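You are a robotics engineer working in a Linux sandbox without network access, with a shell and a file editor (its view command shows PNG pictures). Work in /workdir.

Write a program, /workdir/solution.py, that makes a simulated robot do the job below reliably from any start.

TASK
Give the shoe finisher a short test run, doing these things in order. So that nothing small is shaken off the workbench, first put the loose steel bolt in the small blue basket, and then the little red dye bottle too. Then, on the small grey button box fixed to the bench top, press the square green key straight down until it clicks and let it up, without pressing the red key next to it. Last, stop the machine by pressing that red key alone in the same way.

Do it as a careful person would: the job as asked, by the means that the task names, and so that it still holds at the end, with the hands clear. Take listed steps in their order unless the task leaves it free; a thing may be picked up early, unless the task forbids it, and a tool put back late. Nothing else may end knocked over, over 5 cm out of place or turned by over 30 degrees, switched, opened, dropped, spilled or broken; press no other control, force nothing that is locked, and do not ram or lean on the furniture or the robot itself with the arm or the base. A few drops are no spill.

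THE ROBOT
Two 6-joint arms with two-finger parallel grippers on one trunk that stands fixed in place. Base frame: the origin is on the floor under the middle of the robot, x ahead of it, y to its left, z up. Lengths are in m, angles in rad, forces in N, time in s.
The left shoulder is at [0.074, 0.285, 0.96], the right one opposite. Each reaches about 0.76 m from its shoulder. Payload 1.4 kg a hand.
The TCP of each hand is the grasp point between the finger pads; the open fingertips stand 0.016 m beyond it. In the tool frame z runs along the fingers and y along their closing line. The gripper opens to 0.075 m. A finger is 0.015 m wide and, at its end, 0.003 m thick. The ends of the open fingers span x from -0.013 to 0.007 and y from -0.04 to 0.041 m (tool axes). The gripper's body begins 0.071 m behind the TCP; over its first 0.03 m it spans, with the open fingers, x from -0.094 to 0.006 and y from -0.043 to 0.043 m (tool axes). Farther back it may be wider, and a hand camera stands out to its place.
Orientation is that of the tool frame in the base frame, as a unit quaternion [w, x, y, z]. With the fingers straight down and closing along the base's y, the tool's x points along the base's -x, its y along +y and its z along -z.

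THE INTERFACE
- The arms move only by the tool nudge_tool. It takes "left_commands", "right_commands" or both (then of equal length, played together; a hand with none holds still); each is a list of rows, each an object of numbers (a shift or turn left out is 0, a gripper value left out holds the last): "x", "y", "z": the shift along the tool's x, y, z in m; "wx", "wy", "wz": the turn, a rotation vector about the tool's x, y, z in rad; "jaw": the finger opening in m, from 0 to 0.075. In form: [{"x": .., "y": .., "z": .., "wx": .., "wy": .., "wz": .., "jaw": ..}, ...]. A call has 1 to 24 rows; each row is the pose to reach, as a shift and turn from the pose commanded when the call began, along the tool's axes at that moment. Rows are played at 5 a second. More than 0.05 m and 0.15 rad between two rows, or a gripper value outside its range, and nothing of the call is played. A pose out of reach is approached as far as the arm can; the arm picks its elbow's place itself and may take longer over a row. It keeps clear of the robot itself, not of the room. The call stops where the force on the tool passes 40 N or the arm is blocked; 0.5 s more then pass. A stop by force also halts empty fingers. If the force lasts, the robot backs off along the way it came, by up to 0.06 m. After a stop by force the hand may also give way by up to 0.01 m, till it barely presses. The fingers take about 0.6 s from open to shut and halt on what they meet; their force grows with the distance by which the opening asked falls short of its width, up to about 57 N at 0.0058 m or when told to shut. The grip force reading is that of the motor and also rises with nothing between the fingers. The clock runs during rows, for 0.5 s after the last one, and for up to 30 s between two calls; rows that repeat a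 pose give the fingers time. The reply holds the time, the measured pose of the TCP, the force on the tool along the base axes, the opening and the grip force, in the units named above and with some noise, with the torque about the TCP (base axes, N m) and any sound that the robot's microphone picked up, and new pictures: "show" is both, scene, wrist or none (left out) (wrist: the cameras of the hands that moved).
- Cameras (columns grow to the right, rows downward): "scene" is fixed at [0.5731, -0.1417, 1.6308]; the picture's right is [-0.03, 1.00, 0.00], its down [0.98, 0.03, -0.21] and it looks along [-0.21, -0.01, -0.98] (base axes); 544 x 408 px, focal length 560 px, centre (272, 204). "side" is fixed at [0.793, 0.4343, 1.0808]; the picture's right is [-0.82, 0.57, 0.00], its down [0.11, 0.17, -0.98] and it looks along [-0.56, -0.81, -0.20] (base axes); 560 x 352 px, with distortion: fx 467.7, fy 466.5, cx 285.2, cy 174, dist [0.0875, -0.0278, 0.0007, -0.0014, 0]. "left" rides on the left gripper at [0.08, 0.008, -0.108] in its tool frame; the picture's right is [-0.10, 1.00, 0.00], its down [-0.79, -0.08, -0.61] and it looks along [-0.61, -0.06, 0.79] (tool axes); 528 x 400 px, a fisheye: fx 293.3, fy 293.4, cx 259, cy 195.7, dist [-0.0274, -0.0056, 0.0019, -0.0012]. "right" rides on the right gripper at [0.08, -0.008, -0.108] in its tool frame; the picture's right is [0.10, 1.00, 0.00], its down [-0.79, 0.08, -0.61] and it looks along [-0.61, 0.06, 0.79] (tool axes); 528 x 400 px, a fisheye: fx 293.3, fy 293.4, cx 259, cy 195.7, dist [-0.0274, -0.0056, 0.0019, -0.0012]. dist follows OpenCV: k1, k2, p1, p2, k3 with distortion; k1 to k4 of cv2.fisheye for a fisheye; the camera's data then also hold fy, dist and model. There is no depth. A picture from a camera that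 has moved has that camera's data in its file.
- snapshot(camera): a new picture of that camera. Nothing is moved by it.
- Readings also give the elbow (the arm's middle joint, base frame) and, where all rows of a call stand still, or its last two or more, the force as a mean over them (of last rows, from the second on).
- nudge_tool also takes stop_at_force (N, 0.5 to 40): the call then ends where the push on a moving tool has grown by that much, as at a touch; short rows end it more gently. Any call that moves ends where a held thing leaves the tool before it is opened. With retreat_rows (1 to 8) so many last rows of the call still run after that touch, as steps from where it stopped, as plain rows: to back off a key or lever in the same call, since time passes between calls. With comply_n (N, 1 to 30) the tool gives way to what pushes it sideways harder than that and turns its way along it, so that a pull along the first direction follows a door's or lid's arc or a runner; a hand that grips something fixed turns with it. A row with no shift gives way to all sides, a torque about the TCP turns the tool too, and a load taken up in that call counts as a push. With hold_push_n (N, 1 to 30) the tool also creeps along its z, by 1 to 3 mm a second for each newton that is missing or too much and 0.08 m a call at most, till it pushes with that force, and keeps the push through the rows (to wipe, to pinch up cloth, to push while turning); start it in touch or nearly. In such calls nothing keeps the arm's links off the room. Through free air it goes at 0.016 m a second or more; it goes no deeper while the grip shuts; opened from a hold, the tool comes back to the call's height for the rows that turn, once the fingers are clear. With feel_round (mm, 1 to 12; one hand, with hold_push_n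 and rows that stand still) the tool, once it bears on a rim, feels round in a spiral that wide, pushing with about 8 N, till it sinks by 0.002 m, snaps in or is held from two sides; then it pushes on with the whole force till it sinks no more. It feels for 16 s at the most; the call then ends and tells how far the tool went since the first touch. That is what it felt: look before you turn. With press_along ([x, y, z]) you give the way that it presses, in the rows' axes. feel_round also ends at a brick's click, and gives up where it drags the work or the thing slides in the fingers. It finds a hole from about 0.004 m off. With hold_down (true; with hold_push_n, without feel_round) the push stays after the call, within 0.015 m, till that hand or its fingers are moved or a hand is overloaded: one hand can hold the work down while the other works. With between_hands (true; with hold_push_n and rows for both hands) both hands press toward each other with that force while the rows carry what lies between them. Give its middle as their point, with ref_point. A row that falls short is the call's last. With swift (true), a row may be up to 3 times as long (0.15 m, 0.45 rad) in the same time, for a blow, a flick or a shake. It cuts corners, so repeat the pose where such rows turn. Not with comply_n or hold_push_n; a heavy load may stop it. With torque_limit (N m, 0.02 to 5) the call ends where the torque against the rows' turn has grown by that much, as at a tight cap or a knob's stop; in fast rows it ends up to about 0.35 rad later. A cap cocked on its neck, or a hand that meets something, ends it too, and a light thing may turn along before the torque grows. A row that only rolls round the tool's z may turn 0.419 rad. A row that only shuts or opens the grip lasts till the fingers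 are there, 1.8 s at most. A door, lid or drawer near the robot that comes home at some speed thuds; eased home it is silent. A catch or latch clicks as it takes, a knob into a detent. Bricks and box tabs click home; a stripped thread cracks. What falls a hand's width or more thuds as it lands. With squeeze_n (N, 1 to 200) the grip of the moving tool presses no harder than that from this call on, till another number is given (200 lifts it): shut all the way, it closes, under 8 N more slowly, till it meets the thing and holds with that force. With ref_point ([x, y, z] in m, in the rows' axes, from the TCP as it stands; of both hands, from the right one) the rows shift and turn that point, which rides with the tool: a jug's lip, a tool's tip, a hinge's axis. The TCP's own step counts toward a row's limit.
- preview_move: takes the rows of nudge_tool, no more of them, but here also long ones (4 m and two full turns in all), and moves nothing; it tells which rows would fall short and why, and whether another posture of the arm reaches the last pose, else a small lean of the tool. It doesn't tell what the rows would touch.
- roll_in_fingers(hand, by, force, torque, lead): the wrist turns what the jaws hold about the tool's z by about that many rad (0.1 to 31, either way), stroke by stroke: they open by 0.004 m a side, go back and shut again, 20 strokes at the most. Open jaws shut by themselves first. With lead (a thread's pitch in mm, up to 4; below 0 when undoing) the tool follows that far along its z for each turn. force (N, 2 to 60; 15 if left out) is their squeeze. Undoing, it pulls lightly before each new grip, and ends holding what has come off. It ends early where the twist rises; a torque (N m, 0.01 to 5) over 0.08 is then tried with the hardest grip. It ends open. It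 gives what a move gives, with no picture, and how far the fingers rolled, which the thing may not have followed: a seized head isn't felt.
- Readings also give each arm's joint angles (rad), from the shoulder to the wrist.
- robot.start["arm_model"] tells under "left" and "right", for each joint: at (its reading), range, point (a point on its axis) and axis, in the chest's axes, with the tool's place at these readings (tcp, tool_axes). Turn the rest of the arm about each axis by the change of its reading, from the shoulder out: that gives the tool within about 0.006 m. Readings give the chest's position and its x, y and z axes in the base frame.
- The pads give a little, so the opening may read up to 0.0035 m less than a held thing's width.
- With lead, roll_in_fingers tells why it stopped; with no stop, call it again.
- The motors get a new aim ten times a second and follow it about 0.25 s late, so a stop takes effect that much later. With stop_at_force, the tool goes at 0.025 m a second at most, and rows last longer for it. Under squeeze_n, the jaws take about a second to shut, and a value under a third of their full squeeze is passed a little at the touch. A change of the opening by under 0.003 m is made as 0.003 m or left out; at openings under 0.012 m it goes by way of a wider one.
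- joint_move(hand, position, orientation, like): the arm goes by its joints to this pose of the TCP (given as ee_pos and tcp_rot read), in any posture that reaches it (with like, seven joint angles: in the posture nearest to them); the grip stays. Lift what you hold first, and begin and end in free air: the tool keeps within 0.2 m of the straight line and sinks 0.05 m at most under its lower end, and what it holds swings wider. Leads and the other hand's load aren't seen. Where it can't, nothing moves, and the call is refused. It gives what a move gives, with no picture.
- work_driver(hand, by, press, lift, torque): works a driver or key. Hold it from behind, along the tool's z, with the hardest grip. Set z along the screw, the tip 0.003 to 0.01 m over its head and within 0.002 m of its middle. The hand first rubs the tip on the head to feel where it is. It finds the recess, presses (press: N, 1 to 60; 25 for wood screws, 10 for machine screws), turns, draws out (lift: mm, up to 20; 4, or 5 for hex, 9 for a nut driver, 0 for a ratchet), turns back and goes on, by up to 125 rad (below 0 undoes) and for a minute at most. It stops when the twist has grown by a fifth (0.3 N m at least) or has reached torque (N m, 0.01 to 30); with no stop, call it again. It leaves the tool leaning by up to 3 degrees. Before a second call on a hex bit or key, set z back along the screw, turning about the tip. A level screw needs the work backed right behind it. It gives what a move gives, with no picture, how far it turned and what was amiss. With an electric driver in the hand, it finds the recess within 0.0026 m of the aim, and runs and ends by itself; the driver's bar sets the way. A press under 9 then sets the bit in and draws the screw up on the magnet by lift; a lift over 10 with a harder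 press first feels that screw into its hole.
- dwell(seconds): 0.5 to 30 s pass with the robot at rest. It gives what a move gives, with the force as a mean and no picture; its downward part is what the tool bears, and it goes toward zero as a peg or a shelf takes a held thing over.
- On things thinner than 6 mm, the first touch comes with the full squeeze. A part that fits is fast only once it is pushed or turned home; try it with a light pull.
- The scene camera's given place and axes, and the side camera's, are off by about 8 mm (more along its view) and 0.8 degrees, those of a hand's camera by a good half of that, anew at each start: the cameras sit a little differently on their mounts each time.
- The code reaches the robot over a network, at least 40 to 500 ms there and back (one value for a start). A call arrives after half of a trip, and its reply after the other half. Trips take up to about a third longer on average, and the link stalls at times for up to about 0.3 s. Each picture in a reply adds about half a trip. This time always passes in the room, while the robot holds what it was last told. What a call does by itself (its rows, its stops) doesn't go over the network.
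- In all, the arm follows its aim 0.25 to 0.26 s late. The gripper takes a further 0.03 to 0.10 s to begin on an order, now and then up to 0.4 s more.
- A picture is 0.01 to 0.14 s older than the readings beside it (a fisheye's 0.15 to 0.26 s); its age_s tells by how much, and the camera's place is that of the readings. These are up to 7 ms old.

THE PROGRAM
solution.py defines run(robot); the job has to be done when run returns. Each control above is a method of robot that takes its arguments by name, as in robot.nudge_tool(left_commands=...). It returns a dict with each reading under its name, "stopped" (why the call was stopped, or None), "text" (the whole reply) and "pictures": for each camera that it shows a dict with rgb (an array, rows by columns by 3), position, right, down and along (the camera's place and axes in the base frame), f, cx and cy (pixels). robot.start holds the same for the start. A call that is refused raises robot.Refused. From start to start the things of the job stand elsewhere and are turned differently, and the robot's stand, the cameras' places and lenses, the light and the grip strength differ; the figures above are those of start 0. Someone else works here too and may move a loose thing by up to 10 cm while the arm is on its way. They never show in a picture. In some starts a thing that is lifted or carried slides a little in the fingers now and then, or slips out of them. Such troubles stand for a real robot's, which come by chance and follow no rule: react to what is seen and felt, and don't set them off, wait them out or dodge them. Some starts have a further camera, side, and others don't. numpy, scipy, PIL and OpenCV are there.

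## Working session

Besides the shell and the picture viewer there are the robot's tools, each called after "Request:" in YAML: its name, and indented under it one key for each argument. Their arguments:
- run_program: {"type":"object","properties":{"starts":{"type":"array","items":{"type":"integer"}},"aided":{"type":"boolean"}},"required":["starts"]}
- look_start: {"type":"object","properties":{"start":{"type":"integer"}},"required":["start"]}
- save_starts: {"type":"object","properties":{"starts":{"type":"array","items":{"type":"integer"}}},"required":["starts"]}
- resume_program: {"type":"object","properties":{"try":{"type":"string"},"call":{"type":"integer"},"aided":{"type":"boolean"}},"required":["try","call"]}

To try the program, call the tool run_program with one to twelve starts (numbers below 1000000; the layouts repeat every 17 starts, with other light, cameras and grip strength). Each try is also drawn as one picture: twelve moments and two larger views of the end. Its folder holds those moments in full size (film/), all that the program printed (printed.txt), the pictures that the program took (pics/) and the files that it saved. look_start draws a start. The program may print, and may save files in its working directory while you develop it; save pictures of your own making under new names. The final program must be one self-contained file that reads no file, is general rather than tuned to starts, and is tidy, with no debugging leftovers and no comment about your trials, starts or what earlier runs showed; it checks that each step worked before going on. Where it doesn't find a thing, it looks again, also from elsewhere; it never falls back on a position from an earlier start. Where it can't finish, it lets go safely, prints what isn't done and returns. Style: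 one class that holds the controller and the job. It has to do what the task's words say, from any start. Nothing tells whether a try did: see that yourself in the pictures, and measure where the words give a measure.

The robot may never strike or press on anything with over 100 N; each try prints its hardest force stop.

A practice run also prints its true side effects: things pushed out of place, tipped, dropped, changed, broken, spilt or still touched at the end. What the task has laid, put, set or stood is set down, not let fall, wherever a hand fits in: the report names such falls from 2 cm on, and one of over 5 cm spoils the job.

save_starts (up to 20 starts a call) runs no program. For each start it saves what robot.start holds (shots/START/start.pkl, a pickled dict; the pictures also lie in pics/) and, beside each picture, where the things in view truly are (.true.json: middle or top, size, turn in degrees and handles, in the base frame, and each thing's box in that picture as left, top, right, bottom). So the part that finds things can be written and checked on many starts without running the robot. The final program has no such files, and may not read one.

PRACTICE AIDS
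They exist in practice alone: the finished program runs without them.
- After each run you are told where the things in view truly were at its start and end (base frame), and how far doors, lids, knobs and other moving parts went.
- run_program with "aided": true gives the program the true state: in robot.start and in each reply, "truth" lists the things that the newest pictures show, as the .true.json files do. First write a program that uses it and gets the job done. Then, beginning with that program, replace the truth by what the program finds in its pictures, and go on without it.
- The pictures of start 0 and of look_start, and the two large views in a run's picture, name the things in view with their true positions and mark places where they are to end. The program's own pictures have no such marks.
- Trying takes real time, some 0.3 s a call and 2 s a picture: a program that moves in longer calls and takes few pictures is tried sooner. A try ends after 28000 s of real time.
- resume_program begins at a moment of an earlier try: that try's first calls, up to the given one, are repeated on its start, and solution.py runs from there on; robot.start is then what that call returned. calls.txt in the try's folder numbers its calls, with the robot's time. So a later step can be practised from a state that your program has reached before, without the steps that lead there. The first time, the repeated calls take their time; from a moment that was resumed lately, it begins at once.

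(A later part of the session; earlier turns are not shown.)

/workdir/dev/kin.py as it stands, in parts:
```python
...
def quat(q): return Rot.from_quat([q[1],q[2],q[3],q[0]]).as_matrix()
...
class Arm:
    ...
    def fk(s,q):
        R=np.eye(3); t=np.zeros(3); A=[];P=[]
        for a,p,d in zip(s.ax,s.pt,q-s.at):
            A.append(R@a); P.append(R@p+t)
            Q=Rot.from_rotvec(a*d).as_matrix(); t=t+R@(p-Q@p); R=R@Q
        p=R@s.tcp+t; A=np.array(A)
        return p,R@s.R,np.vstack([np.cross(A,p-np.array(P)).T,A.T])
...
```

```bash
cd /workdir && cat src/c_see.py
```

```text
    # ------------------------------------------------------------------ cameras

    @staticmethod
    def make_view(picture):
        """A picture with its camera and, for each pixel, how well it fits some colours."""
        rgb = np.asarray(picture["rgb"], np.float32)
        r, g, b = np.moveaxis(np.log(blur(rgb, 0.8) + 4), -1, 0)
        warm, yellow = r - g, g - b
        wood = ((warm + yellow > 0.25) & (yellow > np.maximum(0.16, 0.6 * warm))
                & (warm > -0.02) & (warm < 0.55) & (r > np.log(25))).astype(np.uint8)
        wood = cv2.morphologyEx(wood, cv2.MORPH_OPEN, disk(1))
        weight = wood.astype(np.float32)
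        usual = np.median(yellow[wood > 0]) if wood.any() else 0.5
        local = (blur(yellow * weight, 12) + 0.05 * usual) / (blur(weight, 12) + 0.05)
        blue = ramp(b - r, 0.10, 0.28) * ramp(g, np.log(25), np.log(45))
        wood = cv2.erode(cv2.morphologyEx(wood, cv2.MORPH_CLOSE, disk(3)), disk(2))
        axes = np.transpose([picture[k] for k in ("right", "down", "along")])
        return Record(
            p=np.array(picture["position"], float), R=Rotation.from_matrix(axes).as_matrix(),
            f=np.array([picture["f"], picture.get("fy", picture["f"])]),
            centre=np.array([picture["cx"], picture["cy"]]) - 0.5,
            dist=np.array(picture.get("dist", np.zeros(5))),
            fisheye=picture.get("model") == "fisheye",
            light=np.log(rgb @ np.float32([0.4, 0.45, 0.15]) + 8),
            wood=wood.astype(np.float32), blue=blue,
            thing=ramp(yellow / local, 0.9, 0.3).astype(np.float32) * (1 - blue),
            red=ramp(warm - np.maximum(yellow, 0.0), 0.12, 0.40),
            key_red=ramp(warm - np.maximum(yellow, 0.0), 0.2, 0.5),
            key_green=ramp(np.minimum(-warm, 3 * yellow), 0.15, 0.45))

    @staticmethod
    def bend(view, x):
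        """The lens's distortion factor at an angle (fisheye) or a tangent (other lenses)."""
        k = view.dist[:4] if view.fisheye else view.dist[:2]
        return 1 + x * x * np.polyval(k[::-1], x * x)

    def project(self, view, points):
        q = ((points - view.p) @ view.R).astype(np.float32)
        off = np.hypot(q[..., 0], q[..., 1]) + 1e-9
        angle = np.minimum(np.arctan2(off, q[..., 2]), 1.3)
        x = angle if view.fisheye else np.tan(angle)
        scale = x * self.bend(view, np.minimum(x, 1.3)) / off
        return q[..., :2] * scale[..., None] * view.f + view.centre

    def ray(self, view, pixel):
        m = (np.asarray(pixel, float) - view.centre) / view.f
        x = off = np.linalg.norm(m) + 1e-9
        for _ in range(8):
            x = off / self.bend(view, x)
        angle = x if view.fisheye else np.arctan(x)
        return view.R @ np.append(m * np.sin(angle) / off, np.cos(angle))

    def at_height(self, view, pixel, z):
        ray = self.ray(view, pixel)
        return view.p + ray * (z - view.p[2]) / ray[2]

    @staticmethod
    def pick_pixels(image, pixels):
        """Values at a table of pixels; NaN outside the picture."""
        pixels = pixels.astype(np.float32)
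        return np.concatenate([
            cv2.remap(image, pixels[i:i + 30000], None, cv2.INTER_LINEAR, borderValue=np.nan)
            for i in range(0, len(pixels), 30000)])

    def sample(self, view, image, points):
        return self.pick_pixels(image, self.project(view, points))

    def climb(self, score, seed, spread, widths, count=250):
        """Maximise score(trials, width) around a seed, from coarse widths to fine ones."""
        mean, floor = np.array(seed, float), np.diag(np.square(spread))
        cover = floor
        for width in widths:
            trials = self.random.multivariate_normal(mean, cover, count)
            trials[0] = mean
            best = trials[np.argsort(-score(trials, width))[:max(15, count // 50)]]
            mean, cover = best.mean(axis=0), 1.5 * np.cov(best.T) + 1e-3 * floor
        return mean

    # ------------------------------------------------------------------ the map

    @staticmethod
    def grain(light, wood):
        """The fine pattern of the wood with even contrast, and where it is seen."""
        mask = (wood > 0.98).astype(np.float32)
        light = np.nan_to_num(light)
        fine = masked_blur(light, mask, 0.9) - masked_blur(light, mask, 3.5)
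        return mask * fine / np.sqrt(masked_blur(fine * fine, mask, 7) + 0.004 ** 2), mask

    def make_map(self, view):
        cells = np.moveaxis(np.indices(MAP_CELLS), 0, -1) * MAP_STEP + MAP_CORNER
        points = np.dstack([cells, np.full(MAP_CELLS, self.bench)])
        grain, mask = self.grain(self.sample(view, view.light, points),
                                 self.sample(view, view.wood, points))
        self.map = Record(points=points, grain=grain, mask=mask,
                          slope=np.dstack(np.gradient(grain, MAP_STEP)))

    def flatten(self, view, points):
        """The grain that a view shows at these points of the bench top."""
        pixels = self.project(view, points)
        distance = np.linalg.norm(points - view.p, axis=-1)
        near = ramp(view.f[0] * MAP_STEP / distance, 1.3, 3.0).astype(np.float32)
        light = ((1 - near) * self.pick_pixels(view.light, pixels)
                 + near * self.pick_pixels(blur(view.light, 1.2), pixels))
        steep = view.p[2] - self.bench > 0.42 * distance
        return self.grain(light, self.pick_pixels(view.wood, pixels) * steep)

    @staticmethod
    def flow(view, points, pivot):
        """How flattened points move when the camera is shifted and turned about the pivot."""
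        rays = points - view.p
        motion = np.zeros((len(points), 3, 6))
        motion[..., :3] = np.eye(3)
        motion[..., 3:] = np.moveaxis(np.cross(np.eye(3)[:, None], points - pivot), 0, -1)
        return motion[:, :2] - (rays[:, :2] / rays[:, 2:])[..., None] * motion[:, 2:]

    def match_patches(self, view, window, pivot, doubt, reach):
        """The camera motion on which most patches of grain agree, or None."""
        points, half = self.map.points[window], 12
        grain, mask = self.flatten(view, points)
        padded = np.pad(self.map.grain[window], reach)
        fits, places = [], []
        for i, j in product(*(range(0, n - 2 * half, 16) for n in mask.shape)):
            patch = np.s_[i:i + 2 * half, j:j + 2 * half]
            if mask[patch].mean() > 0.7:
                around = padded[i:i + 2 * (half + reach), j:j + 2 * (half + reach)]
                fits.append(np.maximum(cv2.matchTemplate(around, grain[patch], cv2.TM_CCORR), 0))
                places.append(points[i + half, j + half])
        if len(fits) < 6:
            return None
        flow = self.flow(view, np.array(places), pivot).reshape(-1, 6) / MAP_STEP

        def agreement(motions, width):
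            smooth = np.array([blur(fit * fit, width) for fit in fits])
            cells = np.rint(motions @ flow.T).astype(int).reshape(len(motions), -1, 2)
            cells = np.clip(cells + reach, 0, 2 * reach)
            return smooth[np.arange(len(fits)), cells[..., 0], cells[..., 1]].sum(axis=1)

        widths = np.geomspace(reach / 10, 0.5, 4 + reach // 8)
        return self.climb(agreement, np.zeros(6), doubt, widths, count=3000)

    def register(self, view, pivot, doubt):
        """Move a view's camera till its wood grain lies on the map's; tell if it then does."""
        ahead = self.ray(view, view.centre)
        height = view.p[2] - self.bench
        middle = (view.p[:2] + 0.5 * height * ahead[:2] - MAP_CORNER) / MAP_STEP
        half = int(min(0.3, 1.8 * height) / MAP_STEP)
        window = tuple(slice(max(int(m) - half, 0), max(int(m) + half, 0)) for m in middle)
        points, known = self.map.points[window], self.map.grain[window]
        if min(known.shape) < 40:
            return False
        pivot, total = np.array(pivot), np.zeros(6)

        def displace(motion):
            rotation = turn(motion[3:])
            view.p, view.R = pivot + motion[:3] + rotation @ (view.p - pivot), rotation @ view.R
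            pivot[:] += motion[:3]
            total[:] += motion

        close = np.minimum(doubt, np.repeat([0.005, 0.02], 3))
        for spread, reach in ([(doubt, 40)] if doubt[0] > 0.008 else []) + [(close, 12)]:
            motion = self.match_patches(view, window, pivot, spread, reach)
            if motion is not None:
                displace(motion)
        for _ in range(8):
            grain, mask = self.flatten(view, points)
            mask *= self.map.mask[window]
            likeness = mask * blur(grain * known, 7) / np.sqrt(
                blur(grain * grain * mask, 7) * blur(known * known * mask, 7) + 1e-3)
            weight = ramp(likeness, 0.2, 1.2) ** 2 * cv2.erode(mask, disk(1)) / 20
            used = weight > 0
            if used.sum() < 1500:
                return False
            flow = self.flow(view, points[used], pivot)
            a, b = (np.einsum("ni,nij->nj", slope[used], flow) for slope in
                    (self.map.slope[window], np.dstack(np.gradient(grain, MAP_STEP))))
            normal = (a.T * weight[used]) @ b
            motion = np.linalg.solve((normal + normal.T) / 2 + np.diag(doubt ** -2.0),
                                     (a + b).T @ (weight * (grain - known))[used] / 2
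                                     - total / doubt ** 2)
            displace(motion)
            if np.abs(motion / np.repeat([1, 5], 3)).max() < 1e-4:
                break
        view.likeness = likeness.sum() / mask.sum()
        return view.likeness > 0.45 and np.abs(total / doubt).max() < 5

    def fit_mount(self, views):
        """How far a hand camera sits from its given place, by the open fingers' outline.

        The views' cameras are given in the tool's frame."""
        outline = np.concatenate([
            np.linspace(a, b, 2 * n + 1)[1::2] for a, b, n in
            zip(FINGER_OUTLINE, FINGER_OUTLINE[1:], (14, 8, 1, 2, 3, 14))])
        tangents = np.repeat(unit(np.diff(FINGER_OUTLINE, axis=0)), (14, 8, 1, 2, 3, 14), axis=0)
        outline[:, 1] += JAW_WIDE / 2
        points = np.vstack([outline, outline * [1, -1, 1]])
        tangents = np.vstack([tangents, tangents * [-1, 1, -1]])

        def sharpness(offsets, width):
            total = 0.0
            for view in views:
                shifted = points - offsets[:, None]
                pixels = self.project(view, shifted)
                along = unit(self.project(view, shifted + 0.001 * tangents) - pixels)
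                out = width * along[..., ::-1] * [-1, 1]
                light = blur(view.light, 0.6 * width)
                step = self.pick_pixels(light, pixels + out) - self.pick_pixels(light, pixels - out)
                total = total + np.tanh(np.nan_to_num(step)).mean(axis=1)
            return total

        grid = np.array(list(product(*(np.arange(-n, n + 1, 2) for n in (16, 12, 22))))) / 1000
        seed = grid[np.argmax(sharpness(grid, 3.0))]
        return self.climb(sharpness, seed, [0.002] * 3, (2.5, 2, 1.5, 1.2, 1, 1, 1, 1))

    # ------------------------------------------------------------------ finding things

    @staticmethod
    def rod_outline(eye, middle, axis, profile, length, grow):
        """Points on the outline of round things seen from the eye, grown by a margin."""
        side = unit(np.cross(axis, middle - eye) + 1e-9)[:, None]
        axis, middle = axis[:, None], middle[:, None]
        away = np.cross(side, axis)
        along, radius = profile[:, :1] - length / 2, profile[:, 1:] + grow
        parts = [middle + along[1:-1] * axis + s * radius[1:-1] * side for s in (-1, 1)]
        arc = np.radians([[25], [57], [90], [123], [155]])
        for end, outward in ((0, -1), (-1, 1)):
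            centre = middle + (along[end] + outward * grow) * axis
            facing = np.sign(outward * dot(eye - centre, axis))[..., None]
            parts.append(centre + radius[end] * (np.cos(arc) * side + facing * np.sin(arc) * away))
        return np.concatenate(parts, axis=1)

    def contrast(self, view, image, inside, outside):
        step = self.sample(view, image, inside) - self.sample(view, image, outside)
        return np.nan_to_num(step).mean(axis=1)

    def rod_fit(self, view, name, middle, axis, width):
        """How well a bolt or bottle in these poses fits the view, from 0 to about 1."""
        profile = PROFILES[name]
        length = profile[-1, 0]

        def part(image, shape):
            inner = min(width, shape[-1, 1] - 0.001)
            return self.contrast(view, image, *(
                self.rod_outline(view.p, middle, axis, shape, length, g) for g in (-inner, width)))

        fit = part(view.thing, profile)
        return fit if name == "bolt" else 0.55 * fit + 0.45 * part(view.red, BOTTLE_BODY)

    def rod_pose(self, name, upright, trials):
        """Middles and axes of a bolt or bottle that rests at trials of (x, y, yaw)."""
        profile = PROFILES[name]
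        height = profile[-1, 0] / 2 if upright else profile[[0, -1], 1].mean()
        middle = np.column_stack([trials[:, :2], np.full(len(trials), self.bench + height)])
        if self.things.get("basket"):
            middle[:, 2] += BASKET_FLOOR * (self.basket_distance(middle) < 0)
        slope = (profile[-1, 1] - profile[0, 1]) / profile[-1, 0]
        axis = np.tile(UP, (len(trials), 1)) if upright else unit(heading(trials[:, 2]) + slope * UP)
        return middle, axis

    def basket_fit(self, view, trials, width):
        """How well the basket at trials of (x, y, yaw) fits the blue in the view."""
        middle = np.column_stack([trials[:, :2], np.full(len(trials), self.bench)])
        inside, outside = [], []
        for side in range(4):
            normal = heading(trials[:, 2] + side * np.pi / 2)
            along = np.cross(UP, normal)
            depth, half = BASKET_HALF[side % 2], BASKET_HALF[1 - side % 2]
            wall = middle + depth * normal
            facing = dot(view.p - wall, normal)[:, None] > 0
            edge = wall + np.where(facing, 0.0, BASKET_HEIGHT) * UP
            out = unit(np.cross(along, edge - view.p))
            out *= np.sign(dot(out, edge - middle - BASKET_HEIGHT / 2 * UP))[:, None]
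            steps = np.linspace(-0.92, 0.92, int(half * 150))[:, None] * half
            line = edge[:, None] + steps * along[:, None]
            inside.append(line - width * out[:, None])
            outside.append(line + width * out[:, None])
        return self.contrast(view, view.blue, np.hstack(inside), np.hstack(outside))

    def find(self, name, views, around=None, radius=1.0):
        """The best fit of a loose thing near a place; its score tells how good that is."""
        found = [self.find_as(name, upright, views, around, radius)
                 for upright in ((True, False) if name == "bottle" else (False,))]
        return max(found, key=lambda thing: thing.score)

    def find_as(self, name, upright, views, around, radius):
        step, yaws, widths = {"bolt": (0.003, 24, (3, 2.5, 2, 2, 2, 2)),
                              "bottle": (0.005, 1 if upright else 20, (5, 4, 3, 2.5, 2, 2)),
                              "basket": (0.009, 18, (8, 6, 4, 3, 2.5, 2, 2))}[name]
        widths = np.array(widths) / 1000

        def fits(trials, width):
            if name == "basket":
                return np.array([self.basket_fit(view, trials, width) for view in views])
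            pose = self.rod_pose(name, upright, trials)
            return np.array([self.rod_fit(view, name, *pose, width) for view in views])

        def score(trials, width):
            return fits(trials, width).sum(axis=0)

        cells = self.likely_cells(name, upright, views, step)
        if around is not None:
            cells = cells[np.linalg.norm(cells - around[:2], axis=1) < radius]
        best = Record(name=name, score=0.0)
        if not len(cells):
            return best
        angles = np.arange(yaws) * (np.pi if name == "basket" else 2 * np.pi) / yaws
        trials = np.column_stack([np.repeat(cells, yaws, axis=0), np.tile(angles, len(cells))])
        rough = np.concatenate([score(trials[i:i + 4000], widths[0])
                                for i in range(0, len(trials), 4000)])
        top = 0.0
        for _ in range(4):
            seed = trials[np.argmax(rough)]
            rough[(np.linalg.norm(trials[:, :2] - seed[:2], axis=1) < 0.02)
                  & (np.cos(trials[:, 2] - seed[2]) > 0.5)] = -1
            trial = self.climb(score, seed, (step, step, 0.12), widths)[None]
            each = fits(trial, widths[-1])
            if each.sum() > top:
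                top = each.sum()
                best = Record(name=name, score=each.max(), upright=upright, yaw=trial[0, 2],
                              p=np.append(trial[0, :2], self.bench))
                if name != "basket":
                    (best.p,), (best.axis,) = self.rod_pose(name, upright, trial)
        return best

    def likely_cells(self, name, upright, views, step):
        """Places of the work area where some view shows the thing's colour."""
        cells = np.moveaxis(np.mgrid[0.15:0.78:step, -0.65:0.65:step], 0, -1)
        height = {"bolt": 0.005, "bottle": 0.038 if upright else 0.013, "basket": 0.04}[name]
        points = np.dstack([cells, np.full(cells.shape[:2], self.bench + height)])
        likely = np.zeros(cells.shape[:2], bool)
        for view in views:
            image = view.blue if name == "basket" else view.thing
            shown = np.nan_to_num(self.sample(view, image, points))
            if name == "basket":
                seen = blur(shown, 0.015 / step) > 0.3
            else:
                size = PROFILES[name][-1, 1] / step
                near = blur(shown, 0.6 * size)
                seen = (near > 0.4) & (near - blur(shown, 3 * size) > 0.12)
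                if name == "bottle":
                    seen |= blur(np.nan_to_num(self.sample(view, view.red, points)), 1.0) > 0.4
            steep = view.p[2] - points[..., 2] > 0.3 * np.linalg.norm(points - view.p, axis=-1)
            likely |= seen & steep
        return cells[likely]

    def basket_distance(self, points):
        """Level distance from the basket's outer wall; below zero within it."""
        basket = self.things["basket"]
        return self.box_distance(points, basket.p, basket.yaw, BASKET_HALF)

    @staticmethod
    def box_distance(points, middle, yaw, half):
        axes = heading(yaw + np.array([0, np.pi / 2]))
        beyond = np.abs((points - middle) @ axes.T) - half
        return np.linalg.norm(np.maximum(beyond, 0), axis=-1) + np.minimum(beyond.max(axis=-1), 0)

    def key_pixels(self, view):
        """The pixels of the green and the red key: two like, solid patches side by side."""
        patches = []
        for image in (view.key_green, view.key_red):
            solid = cv2.morphologyEx((image > 0.5).astype(np.uint8), cv2.MORPH_OPEN, disk(1))
            outlines = cv2.findContours(cv2.morphologyEx(solid, cv2.MORPH_CLOSE, disk(2)),
                                        cv2.RETR_EXTERNAL, cv2.CHAIN_APPROX_NONE)[0]
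            moments = [cv2.moments(cv2.convexHull(outline)) for outline in outlines]
            patches.append([(np.array([m["m10"], m["m01"]]) / m["m00"], np.sqrt(m["m00"]) + 1)
                            for m in moments if m["m00"] > 30])
        best, least = None, 0.5
        for (green, green_size), (red, red_size) in product(*patches):
            between = self.pick_pixels(view.thing, np.linspace(green, red, 9)[None, 3:6]).mean()
            spacing = 2 * np.linalg.norm(green - red) / (green_size + red_size)
            misfit = (abs(np.log(green_size / red_size)) + 0.5 * (1 - between)
                      + abs(np.log(spacing * KEY_SIDE / KEY_SPACING + 1e-9)))
            if misfit < least:
                best, least = (green, red), misfit
        return best
```

```bash
cd /workdir && cat dev/build.py dev/tsee.py dev/kin.py dev/mont.py; cat solution.py
```

```text
import glob,sys
src=''.join(open(f).read() for f in sorted(glob.glob('/workdir/src/*.py')))
open('/workdir/dev/core.py','w').write(src)
if len(sys.argv)>1:
    if sys.argv[1]!='final': src+='\n\n'+open('/workdir/dev/tail_log.py').read()+(open(sys.argv[1]).read() if sys.argv[1]!='dev' else '')
    open('/workdir/solution.py','w').write(src)
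import pickle,sys,time,json,glob; sys.path.insert(0,'/workdir/dev')
from core import *
np.set_printoptions(linewidth=200,suppress=True,precision=0)
def truth(s):
    return {t['name']:t for f in glob.glob(f'/workdir/shots/{s}/pics/*.true.json') for t in json.load(open(f))['things']}
NM={'bolt':'bolt','bottle':'small dye bottle','basket':'small basket'}
for s in map(int,sys.argv[1:]) if len(sys.argv)>1 else range(20):
    r=pickle.load(open(f'/workdir/shots/{s}/start.pkl','rb')); T=truth(s); J=FinisherTestRun.__new__(FinisherTestRun); J.things={}; J.random=np.random.default_rng(0); J.bench=.74
    v=J.make_view(r['pictures']['scene']); k=J.key_pixels(v); o=f'{s:2d} '; t0=time.time()
    g,rd=[J.at_height(v,u,.795) for u in k]; off=(g-T['green bench button']['centre'])[:2]
    o+=f'keys {1e3*off} bench {v.p[2]-(v.p[2]-.795)*.054/np.linalg.norm(g-rd)-.055:.3f}'
    for n in ('basket','bolt','bottle'):
        f=J.find(n,[v]); t=T[NM[n]]; o+=f' | {n} {f.score:.2f} {1e3*((f.p-t["centre"])[:2]-off)} '+(f'{np.degrees(wrap(2*(f.yaw-np.radians(t["yaw"]+90)))/2 if n=="basket" else wrap(f.yaw-np.radians(t["yaw"]+90))):.0f}' if n!='bottle' else str(f.upright))
        if n!='basket':
            lc=J.likely_cells; J.likely_cells=lambda *a:(lambda c:c[np.linalg.norm(c-f.p[:2],axis=1)>.05])(lc(*a)); f2=J.find(n,[v]); del J.likely_cells; o+=f' (2nd {f2.score:.2f})'
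    print(o,'%.1fs'%(time.time()-t0))
import numpy as np
from scipy.spatial.transform import Rotation as Rot
def quat(q): return Rot.from_quat([q[1],q[2],q[3],q[0]]).as_matrix()
J=[0,1,3,4,5,6]
class Arm:
    def __init__(s,start,h):
        m=start['arm_model'][h]; c=np.array(start['chest position']).round(3)
        s.at=np.array(m['at'])[J]; s.pt=np.array(m['point'])[J]+c; s.ax=np.array(m['axis'])[J]; s.ax/=np.linalg.norm(s.ax,axis=1)[:,None]
        s.tcp=np.array(m['tcp'])+c; s.R=Rot.from_matrix(np.array(m['tool_axes']).T).as_matrix(); s.rng=np.array(m['range'])[J]
    def fk(s,q):
        R=np.eye(3); t=np.zeros(3); A=[];P=[]
        for a,p,d in zip(s.ax,s.pt,q-s.at):
            A.append(R@a); P.append(R@p+t)
            Q=Rot.from_rotvec(a*d).as_matrix(); t=t+R@(p-Q@p); R=R@Q
        p=R@s.tcp+t; A=np.array(A)
        return p,R@s.R,np.vstack([np.cross(A,p-np.array(P)).T,A.T])
    def ik(s,p,R,q):
        q=np.array(q,float)
        for i in range(20):
            p1,R1,Jm=s.fk(q); e=np.r_[p-p1,Rot.from_matrix(R@R1.T).as_rotvec()]
            if np.abs(e).max()<1e-6: break
            q+=np.linalg.solve(Jm,e)
        return q
import sys,glob,numpy as np,cv2
def montage(ims,path,cols=3,scale=1.0,labels=None):
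    ims=[cv2.resize(i,None,fx=scale,fy=scale,interpolation=cv2.INTER_AREA if scale<1 else cv2.INTER_CUBIC) if scale!=1 else i.copy() for i in ims]
    ims=[np.dstack([i]*3) if i.ndim==2 else i for i in ims]
    h=max(i.shape[0] for i in ims); w=max(i.shape[1] for i in ims); rows=-(-len(ims)//cols)
    M=np.zeros((rows*h,cols*w,3),np.uint8)
    for k,i in enumerate(ims):
        y,x=k//cols*h,k%cols*w; M[y:y+i.shape[0],x:x+i.shape[1]]=i
        if labels: cv2.putText(M,str(labels[k]),(x+3,y+14),0,.45,(255,255,0),1,cv2.LINE_AA)
    cv2.imwrite(path,M[...,::-1])
if __name__=='__main__':
    d,cols,scale=sys.argv[1],int(sys.argv[2]),float(sys.argv[3]); fs=[]
    for n in sys.argv[4:]: fs+=sorted(glob.glob(f'{d}/pics/{n}*.png'))
    montage([cv2.imread(f)[...,::-1] for f in fs],'/workdir/view/m.png',cols,scale,[f.split('/')[-1][:-4] for f in fs])
import numpy as np, pickle, os, sys, time
from scipy.spatial.transform import Rotation as Rot
LOG=[]
def quat(q): return Rot.from_quat([q[1],q[2],q[3],q[0]]).as_matrix()
def orient(yaw,pitch=0.,roll=0.):
    return (Rot.from_euler('z',yaw)*Rot.from_euler('x',roll)*Rot.from_euler('y',np.pi-pitch)).as_matrix()
class X:
    def __init__(s,r):
        s.r=r; s.last=r.start; s.cmd={h:s.pose(h) for h in ('left','right')}; LOG.append(('start',None,None,r.start))
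    def pose(s,h): return np.array(s.last[h+'_ee_pos']),quat(s.last[h+'_tcp_rot'])
    def move(s,h,p,R=None,jaw=None,step=.03,tag='',hold=0,**kw):
        p0,R0=s.cmd[h]; R=R0 if R is None else R; p=np.array(p,float)
        d=R0.T@(p-p0); w=Rot.from_matrix(R0.T@R).as_rotvec()
        n=int(max(1,np.ceil(np.linalg.norm(d)/step),np.ceil(np.linalg.norm(w)/.13)))
        rows=[]
        for i in list(range(1,n+1))+[n]*hold:
            row=dict(zip(['x','y','z','wx','wy','wz'],map(float,np.r_[d,w]*i/n)))
            if jaw is not None: row['jaw']=jaw
            rows.append(row)
        rep=s.r.nudge_tool(**{h+'_commands':rows},**kw); s.last=rep; s.cmd[h]=(p,R)
        LOG.append((tag,h,(p,R),rep))
        if rep['stopped']: print(tag,rep['stopped'])
        return rep
def run(robot):
    x=X(robot); rng=np.random.default_rng(int(1e4*abs(robot.start['left_ee_pos'][1])))
    try:
        print(robot.preview_move(right_commands=[{'z':.05},{'x':-.5}])['text'])
        x.move('left',[.24,.42,1.0],tag='park'); x.move('right',[.24,-.42,1.0],orient(0),tag='park')
        x.last=robot.snapshot(camera='scene'); LOG.append(('scene',None,None,x.last)); print(x.last.keys())
        for h,sg in (('right',-1),('left',1)):
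            for k in range(7):
                az=-sg*rng.uniform(.35,.8); r=rng.uniform(.38,.54); pitch=max(0,(r-.43)*3.5)
                p=np.array([.06+r*np.cos(az),sg*.3+r*np.sin(az),.93]); R=orient(az+(rng.uniform(-1.3,1.3) if r<.46 else 0),pitch)
                x.move(h,p,R,tag='far',show='wrist')
                x.move(h,p,R,tag='wait',hold=3)
                x.move(h,p+[0,0,-.05],R,tag='down',step=.015,show='wrist')
                for i in range(4): x.move(h,x.cmd[h][0]+[0,0,.004],R,tag='up4')
                for i in range(4): x.move(h,x.cmd[h][0]+rng.normal(0,.006,3)*[1,1,.3],R,tag='small')
                x.move(h,p,R,tag='up',show='wrist')
            x.move(h,[.24,sg*.42,1.0],orient(0),tag='park')
    finally:
        pickle.dump(LOG,open('log.pkl','wb'))
```

View /workdir/start0/pics/000_scene.png

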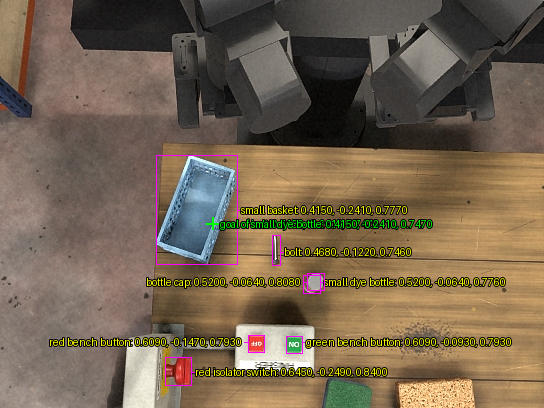

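```bash
cd /workdir && ls runs/002_start0 runs/002_start0/pics runs/003_start0/pics && cat runs/002_start0/calls.txt | head -50 && python -c "
import json
print(json.dumps(json.load(open('shots/0/pics/000_scene.true.json')))[:3000])"; cat dev/treg2.py
```

```text
runs/002_start0:
calls.txt
film
film.png
log.pkl
pics
printed.txt
solution.py

runs/002_start0/pics:
000_left.json
000_left.png
000_right.json
000_right.png
000_scene.json
000_scene.png
000_side.json
000_side.png
005_right.json
005_right.png
005_scene.json
005_scene.png
008_right.json
008_right.png
008_scene.json
008_scene.png
011_right.json
011_right.png
011_scene.json
011_scene.png
012_right.json
012_right.png
013_right.json
013_right.png
013_scene.json
013_scene.png
014_right.json
014_right.png
015_right.json
015_right.png
015_scene.json
015_scene.png
017_right.json
017_right.png
017_scene.json
017_scene.png
018_right.json
018_right.png
018_scene.json
018_scene.png
019_right.json
019_right.png
020_right.json
020_right.png
020_scene.json
020_scene.png
022_right.json
022_right.png
022_scene.json
022_scene.png
024_right.json
024_right.png
024_scene.json
024_scene.png
025_right.json
025_right.png
026_right.json
026_right.png
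026_scene.json
026_scene.png
028_right.json
028_right.png
028_scene.json
028_scene.png
029_right.json
029_right.png
029_scene.json
029_scene.png
030_right.json
030_right.png
031_right.json
031_right.png
031_scene.json
031_scene.png
034_right.json
034_right.png
034_scene.json
034_scene.png
035_right.json
035_right.png
035_scene.json
035_scene.png
036_right.json
036_right.png
036_scene.json
036_scene.png
040_right.json
040_right.png
040_scene.json
040_scene.png
041_right.json
041_right.png
041_scene.json
041_scene.png
042_right.json
042_right.png
042_scene.json
042_scene.png

runs/003_start0/pics:
000_left.json
000_left.png
000_right.json
000_right.png
000_scene.json
000_scene.png
000_side.json
000_side.png
005_scene.json
005_scene.png
006_right.json
006_right.png
009_right.json
009_right.png
019_right.json
019_right.png
020_right.json
020_right.png
023_right.json
023_right.png
033_right.json
033_right.png
035_right.json
035_right.png
037_right.json
037_right.png
048_right.json
048_right.png
049_right.json
049_right.png
052_right.json
052_right.png
062_right.json
062_right.png
063_right.json
063_right.png
066_right.json
066_right.png
076_right.json
076_right.png
078_right.json
078_right.png
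080_right.json
080_right.png
091_right.json
091_right.png
092_right.json
092_right.png
095_right.json
095_right.png
105_right.json
105_right.png
108_left.json
108_left.png
111_left.json
111_left.png
121_left.json
121_left.png
122_left.json
122_left.png
125_left.json
125_left.png
135_left.json
135_left.png
136_left.json
136_left.png
139_left.json
139_left.png
149_left.json
149_left.png
150_left.json
150_left.png
153_left.json
153_left.png
163_left.json
163_left.png
164_left.json
164_left.png
166_left.json
166_left.png
176_left.json
176_left.png
177_left.json
177_left.png
179_left.json
179_left.png
189_left.json
189_left.png
190_left.json
190_left.png
193_left.json
193_left.png
203_left.json
203_left.png
1 3.4 s nudge_tool
2 5.7 s nudge_tool
3 6.5 s nudge_tool
4 7.3 s nudge_tool
5 8.6 s nudge_tool
6 9.4 s nudge_tool
7 10.2 s nudge_tool
8 11.4 s nudge_tool
9 12.2 s nudge_tool
10 13.1 s nudge_tool
11 14.1 s nudge_tool
12 15.5 s nudge_tool
13 18.5 s nudge_tool
14 20.1 s nudge_tool
15 21.9 s nudge_tool
16 22.7 s nudge_tool
17 27.6 s nudge_tool
18 29.5 s nudge_tool
19 31.0 s nudge_tool
20 33.4 s nudge_tool
21 34.4 s nudge_tool
22 36.0 s nudge_tool
23 36.8 s nudge_tool
24 40.8 s nudge_tool
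25 42.3 s nudge_tool
26 44.6 s nudge_tool
27 45.4 s nudge_tool
28 50.2 s nudge_tool
29 52.0 s nudge_tool
30 53.3 s nudge_tool
31 55.7 s nudge_tool
32 56.7 s nudge_tool
33 57.6 s nudge_tool
34 61.1 s nudge_tool
35 62.5 s nudge_tool
36 64.3 s dwell
37 65.4 s nudge_tool
38 66.5 s nudge_tool
39 67.4 s nudge_tool
40 71.4 s nudge_tool
41 72.5 s nudge_tool
42 74.3 s dwell
{"time_s": 0.0, "things": [{"name": "bolt", "centre": [0.468, -0.122, 0.746], "size": [0.014, 0.046, 0.014], "yaw": 93.0, "tilt": 4, "foot_top_z": [0.737, 0.754], "box": [272, 235, 280, 265]}, {"name": "small basket", "centre": [0.415, -0.241, 0.777], "size": [0.072, 0.14, 0.075], "yaw": -107.0, "tilt": 0, "foot_top_z": [0.74, 0.815], "box": [156, 155, 237, 264]}, {"name": "small dye bottle", "centre": [0.52, -0.064, 0.776], "size": [0.026, 0.026, 0.073], "yaw": 90.0, "tilt": 0, "foot_top_z": [0.74, 0.813], "box": [303, 275, 320, 293]}, {"name": "green bench button", "centre": [0.609, -0.093, 0.793], "moves": "slides", "axis": [0.0, 0.0, -1.0], "now": -0.0, "shut_open": [0.0, 0.005], "box": [286, 336, 302, 353]}, {"name": "red bench button", "centre": [0.609, -0.147, 0.793], "moves": "slides", "axis": [0.0, 0.0, -1.0], "now": -0.0, "shut_open": [0.0, 0.005], "box": [248, 335, 264, 352]}, {"name": "bottle cap", "centre": [0.52, -0.064, 0.808], "size": [0.024, 0.024, 0.017], "yaw": 90.0, "tilt": 0, "foot_top_z": [0.799, 0.816], "box": [307, 273, 324, 290]}, {"name": "red isolator switch", "centre": [0.645, -0.249, 0.84], "handles": [[0.645, -0.247, 0.84]], "moves": "turns", "axis": [0.0, -1.0, 0.0], "pivot": [0.645, -0.266, 0.84], "now": 90.0, "shut_open": [0.0, 90.0], "box": [165, 357, 191, 385]}, {"name": "top narrow drawer", "centre": [0.451, -0.145, 0.601], "handles": [[0.282, -0.145, 0.626]], "moves": "slides",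 "axis": [-1.0, 0.0, 0.0], "now": 0.0, "shut_open": [0.0, 0.27]}]}
import pickle,sys,time; sys.path.insert(0,'/workdir/dev')
from kin import *; from vis import *
np.set_printoptions(linewidth=200,suppress=True,precision=1)
for s in range(20):
    r=pickle.load(open(f'/workdir/shots/{s}/start.pkl','rb')); mp=Map(View(r['pictures']['scene']),.74); o=f'{s} '
    for h in ('right','left'):
        v=View(r['pictures'][h]); p=np.array(r[h+'_ee_pos']); R0=v.R.copy(); p0=v.p.copy(); Rt=quat(r[h+'_tcp_rot'])
        q=mp.register(v,p,.012,.06); Q=v.R@R0.T; tcp=v.p+Q@(p-p0)
        o+=f'| {(1e3*(tcp-p)).round()} {np.degrees(Rot.from_matrix(Q).as_rotvec())} cc {q[0]:.2f} a {q[1]*1e4:.0f} '
    print(o,(1e3*(p0-p)@Rt).round(),r['pictures']['right']['f'],r['pictures']['right']['rgb'].shape,r['pictures']['scene'].get('model'))
```

```bash
cd /workdir && python dev/mont.py runs/002_start0 4 0.62 005_right 008_right 011_right 013_right 015_right 018_right 022_right 024_right 026_right 029_right 034_right 041_right && sed -n 1,80p runs/002_start0/solution.py
```

```text
import numpy as np, pickle, os, sys, time
from scipy.spatial.transform import Rotation as Rot
LOG=[]
def quat(q): return Rot.from_quat([q[1],q[2],q[3],q[0]]).as_matrix()
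def orient(yaw,pitch=0.,roll=0.):
    return (Rot.from_euler('z',yaw)*Rot.from_euler('x',roll)*Rot.from_euler('y',np.pi-pitch)).as_matrix()
class X:
    def __init__(s,r): s.r=r; s.last=r.start; s.truth={}; s.note(r.start,'start')
    def note(s,rep,tag):
        s.last=rep; LOG.append((tag,rep))
        for t in rep.get('truth',[]) or []:
            if isinstance(t,dict): s.truth[t['name']]=t
    def pose(s,h): return np.array(s.last[h+'_ee_pos']),quat(s.last[h+'_tcp_rot'])
    def move(s,h,p,R=None,jaw=None,step=.03,tag='',hold=0,**kw):
        p0,R0=s.pose(h); R=R0 if R is None else R
        d=R0.T@(np.array(p)-p0); w=Rot.from_matrix(R0.T@R).as_rotvec()
        n=int(max(1,np.ceil(np.linalg.norm(d)/step),np.ceil(np.linalg.norm(w)/.12)))
        rows=[]
        for i in list(range(1,n+1))+[n]*hold:
            row=dict(zip(['x','y','z','wx','wy','wz'],map(float,np.r_[d,w]*i/n)))
            if jaw is not None: row['jaw']=jaw
            rows.append(row)
        rep=s.r.nudge_tool(**{h+'_commands':rows},**kw); s.note(rep,tag)
        p1,R1=s.pose(h)
        print(tag,'t',rep['t'],'err mm',np.round(1000*(p1-p),1),'deg',np.round(np.degrees(Rot.from_matrix(R1@R.T).as_rotvec()),1),'F',rep[h+'_wrist_force'],'gap',rep[h+'_finger_gap'],rep[h+'_grip_force'],'stop',rep['stopped'],{k:v for k,v in rep.items() if 'sound' in k or 'hear' in k})
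        return rep
def run(robot):
    print(os.getcwd(), os.path.exists('/workdir/dev'), type(robot.start.get('truth')))
    x=X(robot); T=x.truth
    try:
        x.move('left',[.24,.42,1.0],tag='park')
        b=np.array(T['bolt']['centre']); R=orient(np.radians(3))
        for z in (.92,.86,.80):
            x.move('right',[b[0],b[1],z],R,tag='down')
            x.move('right',[b[0],b[1],z],R,tag='fix')
            x.move('right',[b[0],b[1],z],R,tag='fix',show='both')
        x.move('right',[b[0],b[1],.775],R,jaw=.03,tag='near',show='wrist')
        r=x.move('right',[b[0],b[1],.745],R,step=.004,stop_at_force=6,tag='touch',show='both'); print(r['text'])
        p,_=x.pose('right')
        r=x.move('right',p,None,jaw=0,tag='shut',show='wrist',hold=3,squeeze_n=25); print(r['text'])
        x.move('right',[b[0],b[1],.87],R,tag='lift',show='both')
        k=np.array(T['small basket']['centre']); a=np.radians(T['small basket']['yaw']+90); R=orient(a); u=np.array([np.cos(a),np.sin(a),0])
        q=k-.035*u
        x.move('right',[q[0],q[1],.87],R,tag='over')
        x.move('right',[q[0],q[1],.85],R,tag='over',show='both')
        r=x.move('right',[q[0],q[1],.755],R,step=.005,stop_at_force=6,tag='in',show='both'); print(r['text'])
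        p,_=x.pose('right')
        r=x.move('right',p,None,jaw=.018,tag='open',show='wrist',hold=3); print(r['text'])
        x.move('right',[q[0],q[1],.88],R,tag='out',show='both')
        b=np.array(T['small dye bottle']['centre']); R=orient(a+.5,np.radians(15))
        x.move('right',[b[0],b[1],.88],R,jaw=.06,tag='bottle')
        x.move('right',[b[0],b[1],.86],R,tag='bottle',show='both')
        x.move('right',[b[0],b[1],.79],R,tag='bottle',step=.015)
        x.move('right',[b[0],b[1],.79],R,tag='bottle',show='both')
        p,_=x.pose('right')
        x.move('right',p,None,jaw=0,tag='shut',show='wrist',hold=3,squeeze_n=20)
        x.move('right',[b[0],b[1],.89],R,tag='lift',show='both')
        q=k+.02*u; R=orient(a,np.radians(15))
        x.move('right',[q[0],q[1],.89],R,tag='over')
        x.move('right',[q[0],q[1],.885],R,tag='over',show='both')
        r=x.move('right',[q[0],q[1],.785],R,step=.005,stop_at_force=5,tag='in',show='both'); print(r['text'])
        p,_=x.pose('right')
        r=x.move('right',p,None,jaw=.038,tag='open',show='wrist',hold=3)
        x.move('right',[q[0],q[1],.88],R,tag='out',show='both')
        for n in ('green','red'):
            g=np.array(T[n+' bench button']['centre']); R=orient(np.radians(15),np.radians(30))
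            x.move('right',[g[0],g[1],.87],R,jaw=0,tag=n)
            x.move('right',[g[0],g[1],.835],R,tag=n)
            x.move('right',[g[0],g[1],.835],R,tag=n,show='both')
            r=x.move('right',[g[0],g[1],.785],R,step=.003,stop_at_force=15,tag='press',show='both'); print(r['text'])
            r=x.move('right',[g[0],g[1],.87],R,tag='up',show='both'); print(r['text'])
            r=robot.dwell(seconds=1.0); x.note(r,'dwell'); print(r['text'])
    finally:
        pickle.dump(LOG,open('log.pkl','wb'))
```

View /workdir/view/m.png

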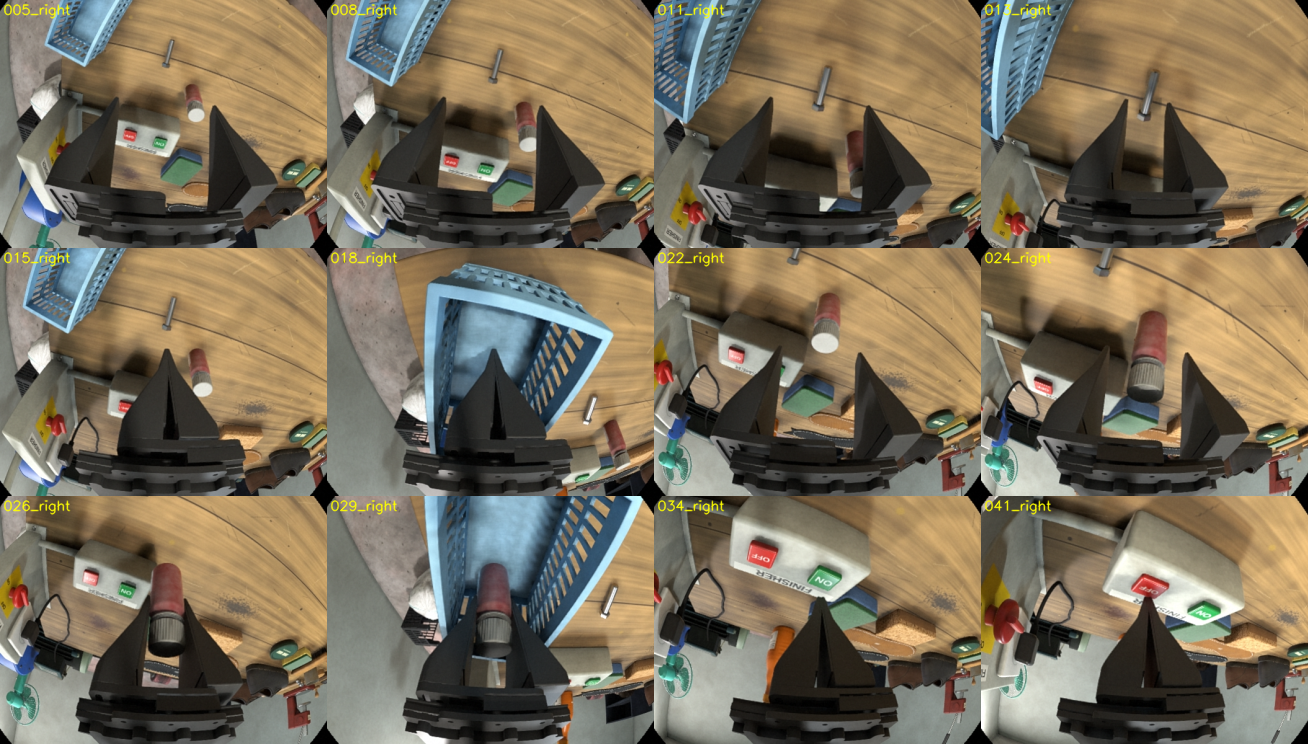

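```bash
cd /workdir && cat > dev/kp.py <<'EOF'
import pickle,sys; sys.path.insert(0,'/workdir/dev')
from kin import *
np.set_printoptions(linewidth=200,suppress=True,precision=3)
for s in (0,13):
    r=pickle.load(open(f'/workdir/shots/{s}/start.pkl','rb')); A=Arm(r,'right'); print(r['chest position'],r['chest axes']); print(np.c_[A.at,A.rng,A.pt,A.ax]); print(A.tcp,A.R.ravel())
print({tuple(np.round(pickle.load(open(f'/workdir/shots/{s}/start.pkl','rb'))['chest position'],2)) for s in range(20)})
for run in ('003_start0','003_start5'):
    L=pickle.load(open(f'/workdir/runs/{run}/log.pkl','rb')); st=L[0][3]
    for h in ('right','left'):
        A=Arm(st,h); D=[];T=[]
        for tag,hh,cmd,rep in L:
            if hh!=h or tag in('park',): continue
            q=np.array(rep[h+'_joint angles'])[J]; p,R,Jm=A.fk(q)
            e=np.r_[cmd[0]-rep[h+'_ee_pos'],Rot.from_matrix(cmd[1]@quat(rep[h+'_tcp_rot']).T).as_rotvec()]
            D.append(np.linalg.solve(Jm,e)); T.append(Jm.T@np.r_[rep[h+'_wrist_force'],rep[h+'_torque']])
        D=np.array(D);T=np.array(T)
        print(run,h,'K',np.array([np.polyfit(D[:,i],T[:,i],1)[0] for i in range(6)]),'cc',np.array([np.corrcoef(D[:,i],T[:,i])[0,1] for i in range(6)]),'sdT',T.std(0),'meanD',1e3*D.mean(0))
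L=pickle.load(open('/workdir/runs/002_start0/log.pkl','rb')); A=Arm(L[0][1],'right'); h='right'
for tag,rep in L[-12:]:
    q=np.array(rep[h+'_joint angles'])[J]; p,R,Jm=A.fk(q); print(tag,q,rep[h+'_ee_pos'],Jm.T@np.r_[rep[h+'_wrist_force'],rep[h+'_torque']],rep[h+'_wrist_force'],rep[h+'_torque'])
EOF
python dev/kp.py
```

```text
[-0.0, 0.0, 0.96] [[1.0, 0.0004, 0.0], [-0.0004, 1.0, 0.0], [0.0, 0.0, 1.0]]
[[ 0.42  -2.583  3.019  0.06  -0.3    0.919  0.     0.     1.   ]
 [ 0.069 -1.536  2.059  0.078 -0.292  0.96  -0.408  0.913  0.   ]
 [ 1.651  0.035  3.054  0.095 -0.284  1.223 -0.408  0.913  0.   ]
 [ 1.419 -1.536  1.536  0.324 -0.182  1.246 -0.408  0.913  0.   ]
 [ 1.565  0.035  3.107  0.36  -0.166  1.173 -0.913 -0.408 -0.004]
 [ 0.422 -2.059  2.059  0.324 -0.182  1.137  0.001  0.007 -1.   ]]
[ 0.281 -0.181  1.006] [-1.     0.002  0.001  0.002  1.     0.007 -0.001  0.007 -1.   ]
[0.0, 0.0002, 0.9599] [[1.0, 0.0, 0.0], [0.0, 1.0, 0.0], [0.0, 0.0, 1.0]]
[[ 0.005 -2.583  3.019  0.06  -0.3    0.919  0.     0.     1.   ]
 [ 0.466 -1.536  2.059  0.08  -0.3    0.96  -0.005  1.     0.   ]
 [ 1.631  0.035  3.054  0.199 -0.299  1.196 -0.005  1.     0.   ]
 [ 1.046 -1.536  1.536  0.441 -0.298  1.125 -0.005  1.     0.   ]
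 [ 1.563  0.035  3.107  0.48  -0.298  1.051 -1.    -0.005  0.001]
 [-0.005 -2.059  2.059  0.44  -0.298  1.016 -0.001  0.007 -1.   ]]
[ 0.396 -0.297  0.885] [-1.    -0.01  -0.001 -0.01   1.     0.007  0.001  0.007 -1.   ]
{(np.float64(-0.0), np.float64(0.0), np.float64(0.96))}
003_start0 right K [-39.947  23.432 -53.445  66.97   -4.062  -7.451] cc [-0.453  0.302 -0.356  0.314 -0.111 -0.262] sdT [0.255 0.948 1.848 1.565 0.117 0.152] meanD [-0.534 -5.236 -1.257  0.214  4.095 -0.409]
003_start0 left K [-46.365  22.685 -53.904  89.262  -6.902  -2.763] cc [-0.452  0.363 -0.576  0.594 -0.273 -0.155] sdT [0.327 1.044 1.782 1.608 0.123 0.091] meanD [ 0.357 -1.186 -9.451  8.18   1.478 -0.079]
003_start5 right K [-34.357  43.977 -89.156 135.02   -0.791  -7.836] cc [-0.355  0.483 -0.571  0.586 -0.026 -0.383] sdT [0.3   1.213 2.09  1.854 0.107 0.088] meanD [-0.488 -4.793 -1.299  1.328  1.597  0.499]
003_start5 left K [-34.669  12.376 -11.418  11.172  -9.018 -14.348] cc [-0.314  0.278 -0.193  0.116 -0.293 -0.348] sdT [0.266 0.768 1.573 1.38  0.092 0.161] meanD [ 0.042 -1.    -0.113  0.259  0.022 -1.891]
green [0.368 1.056 0.653 0.887 1.634 0.101] [0.6108, -0.0934, 0.8874] [-0.222  2.073  3.743  3.702  0.058 -0.031] [-14.9, -5.9, -1.8] [0.07, -0.09, -0.04]
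green [0.368 1.096 0.763 0.756 1.621 0.093] [0.6118, -0.0914, 0.8392] [ 0.224 -0.632 -0.08   0.278 -0.003 -0.001] [-1.7, -0.2, 1.5] [-0.06, 0.0, -0.02]
green [0.37  1.096 0.806 0.733 1.621 0.089] [0.6066, -0.093, 0.8268] [ 0.227 -1.253 -2.848 -2.692 -0.073  0.06 ] [11.3, 4.7, -0.5] [-0.04, 0.09, 0.0]
press [0.367 1.108 0.864 0.63  1.621 0.087] [0.6135, -0.0925, 0.8079] [ 0.101 -5.27  -3.799 -1.565  0.016  0.064] [3.8, 1.7, 8.3] [-0.04, 0.09, -0.05]
up [0.365 1.101 0.737 0.81  1.621 0.087] [0.6059, -0.0961, 0.8406] [ 0.178  2.205  2.591  1.932 -0.019  0.031] [-7.6, -2.4, -2.4] [0.01, -0.1, -0.06]
dwell [0.365 1.101 0.738 0.81  1.621 0.087] [0.6058, -0.096, 0.8406] [-0.291  1.656  1.905  1.411  0.113 -0.039] [-5.1, -2.4, -1.8] [-0.02, -0.04, -0.02]
red [0.278 0.976 0.874 0.777 1.587 0.021] [0.6095, -0.1449, 0.8677] [-0.149  0.068 -0.094 -0.136  0.06   0.064] [0.8, 0.1, -0.2] [-0.01, 0.03, -0.08]
red [0.272 0.972 1.    0.639 1.574 0.009] [0.6096, -0.1467, 0.8384] [ 0.557 -1.376 -3.201 -2.705 -0.096  0.114] [11.5, 4.4, 0.0] [-0.08, 0.09, -0.1]
red [0.272 0.974 1.021 0.627 1.574 0.009] [0.6068, -0.1473, 0.8322] [ 0.144 -0.896 -2.089 -1.749  0.004  0.072] [7.5, 2.5, -0.1] [-0.05, 0.05, -0.08]
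press [0.271 1.004 1.059 0.527 1.574 0.009] [0.6144, -0.1461, 0.8114] [-0.034 -1.654  0.246  1.015  0.05   0.014] [-5.8, -1.6, 4.7] [-0.05, 0.05, -0.04]
up [0.272 0.997 0.935 0.719 1.574 0.009] [0.6057, -0.1476, 0.84] [-0.075  0.181 -0.861 -1.085  0.006  0.005] [4.8, 1.2, -1.5] [0.03, -0.04, 0.0]
dwell [0.272 0.997 0.935 0.719 1.574 0.009] [0.6057, -0.1476, 0.8399] [-0.277  0.374 -0.037 -0.247  0.105 -0.023] [1.4, -0.1, -1.0] [-0.02, -0.02, -0.01]
```

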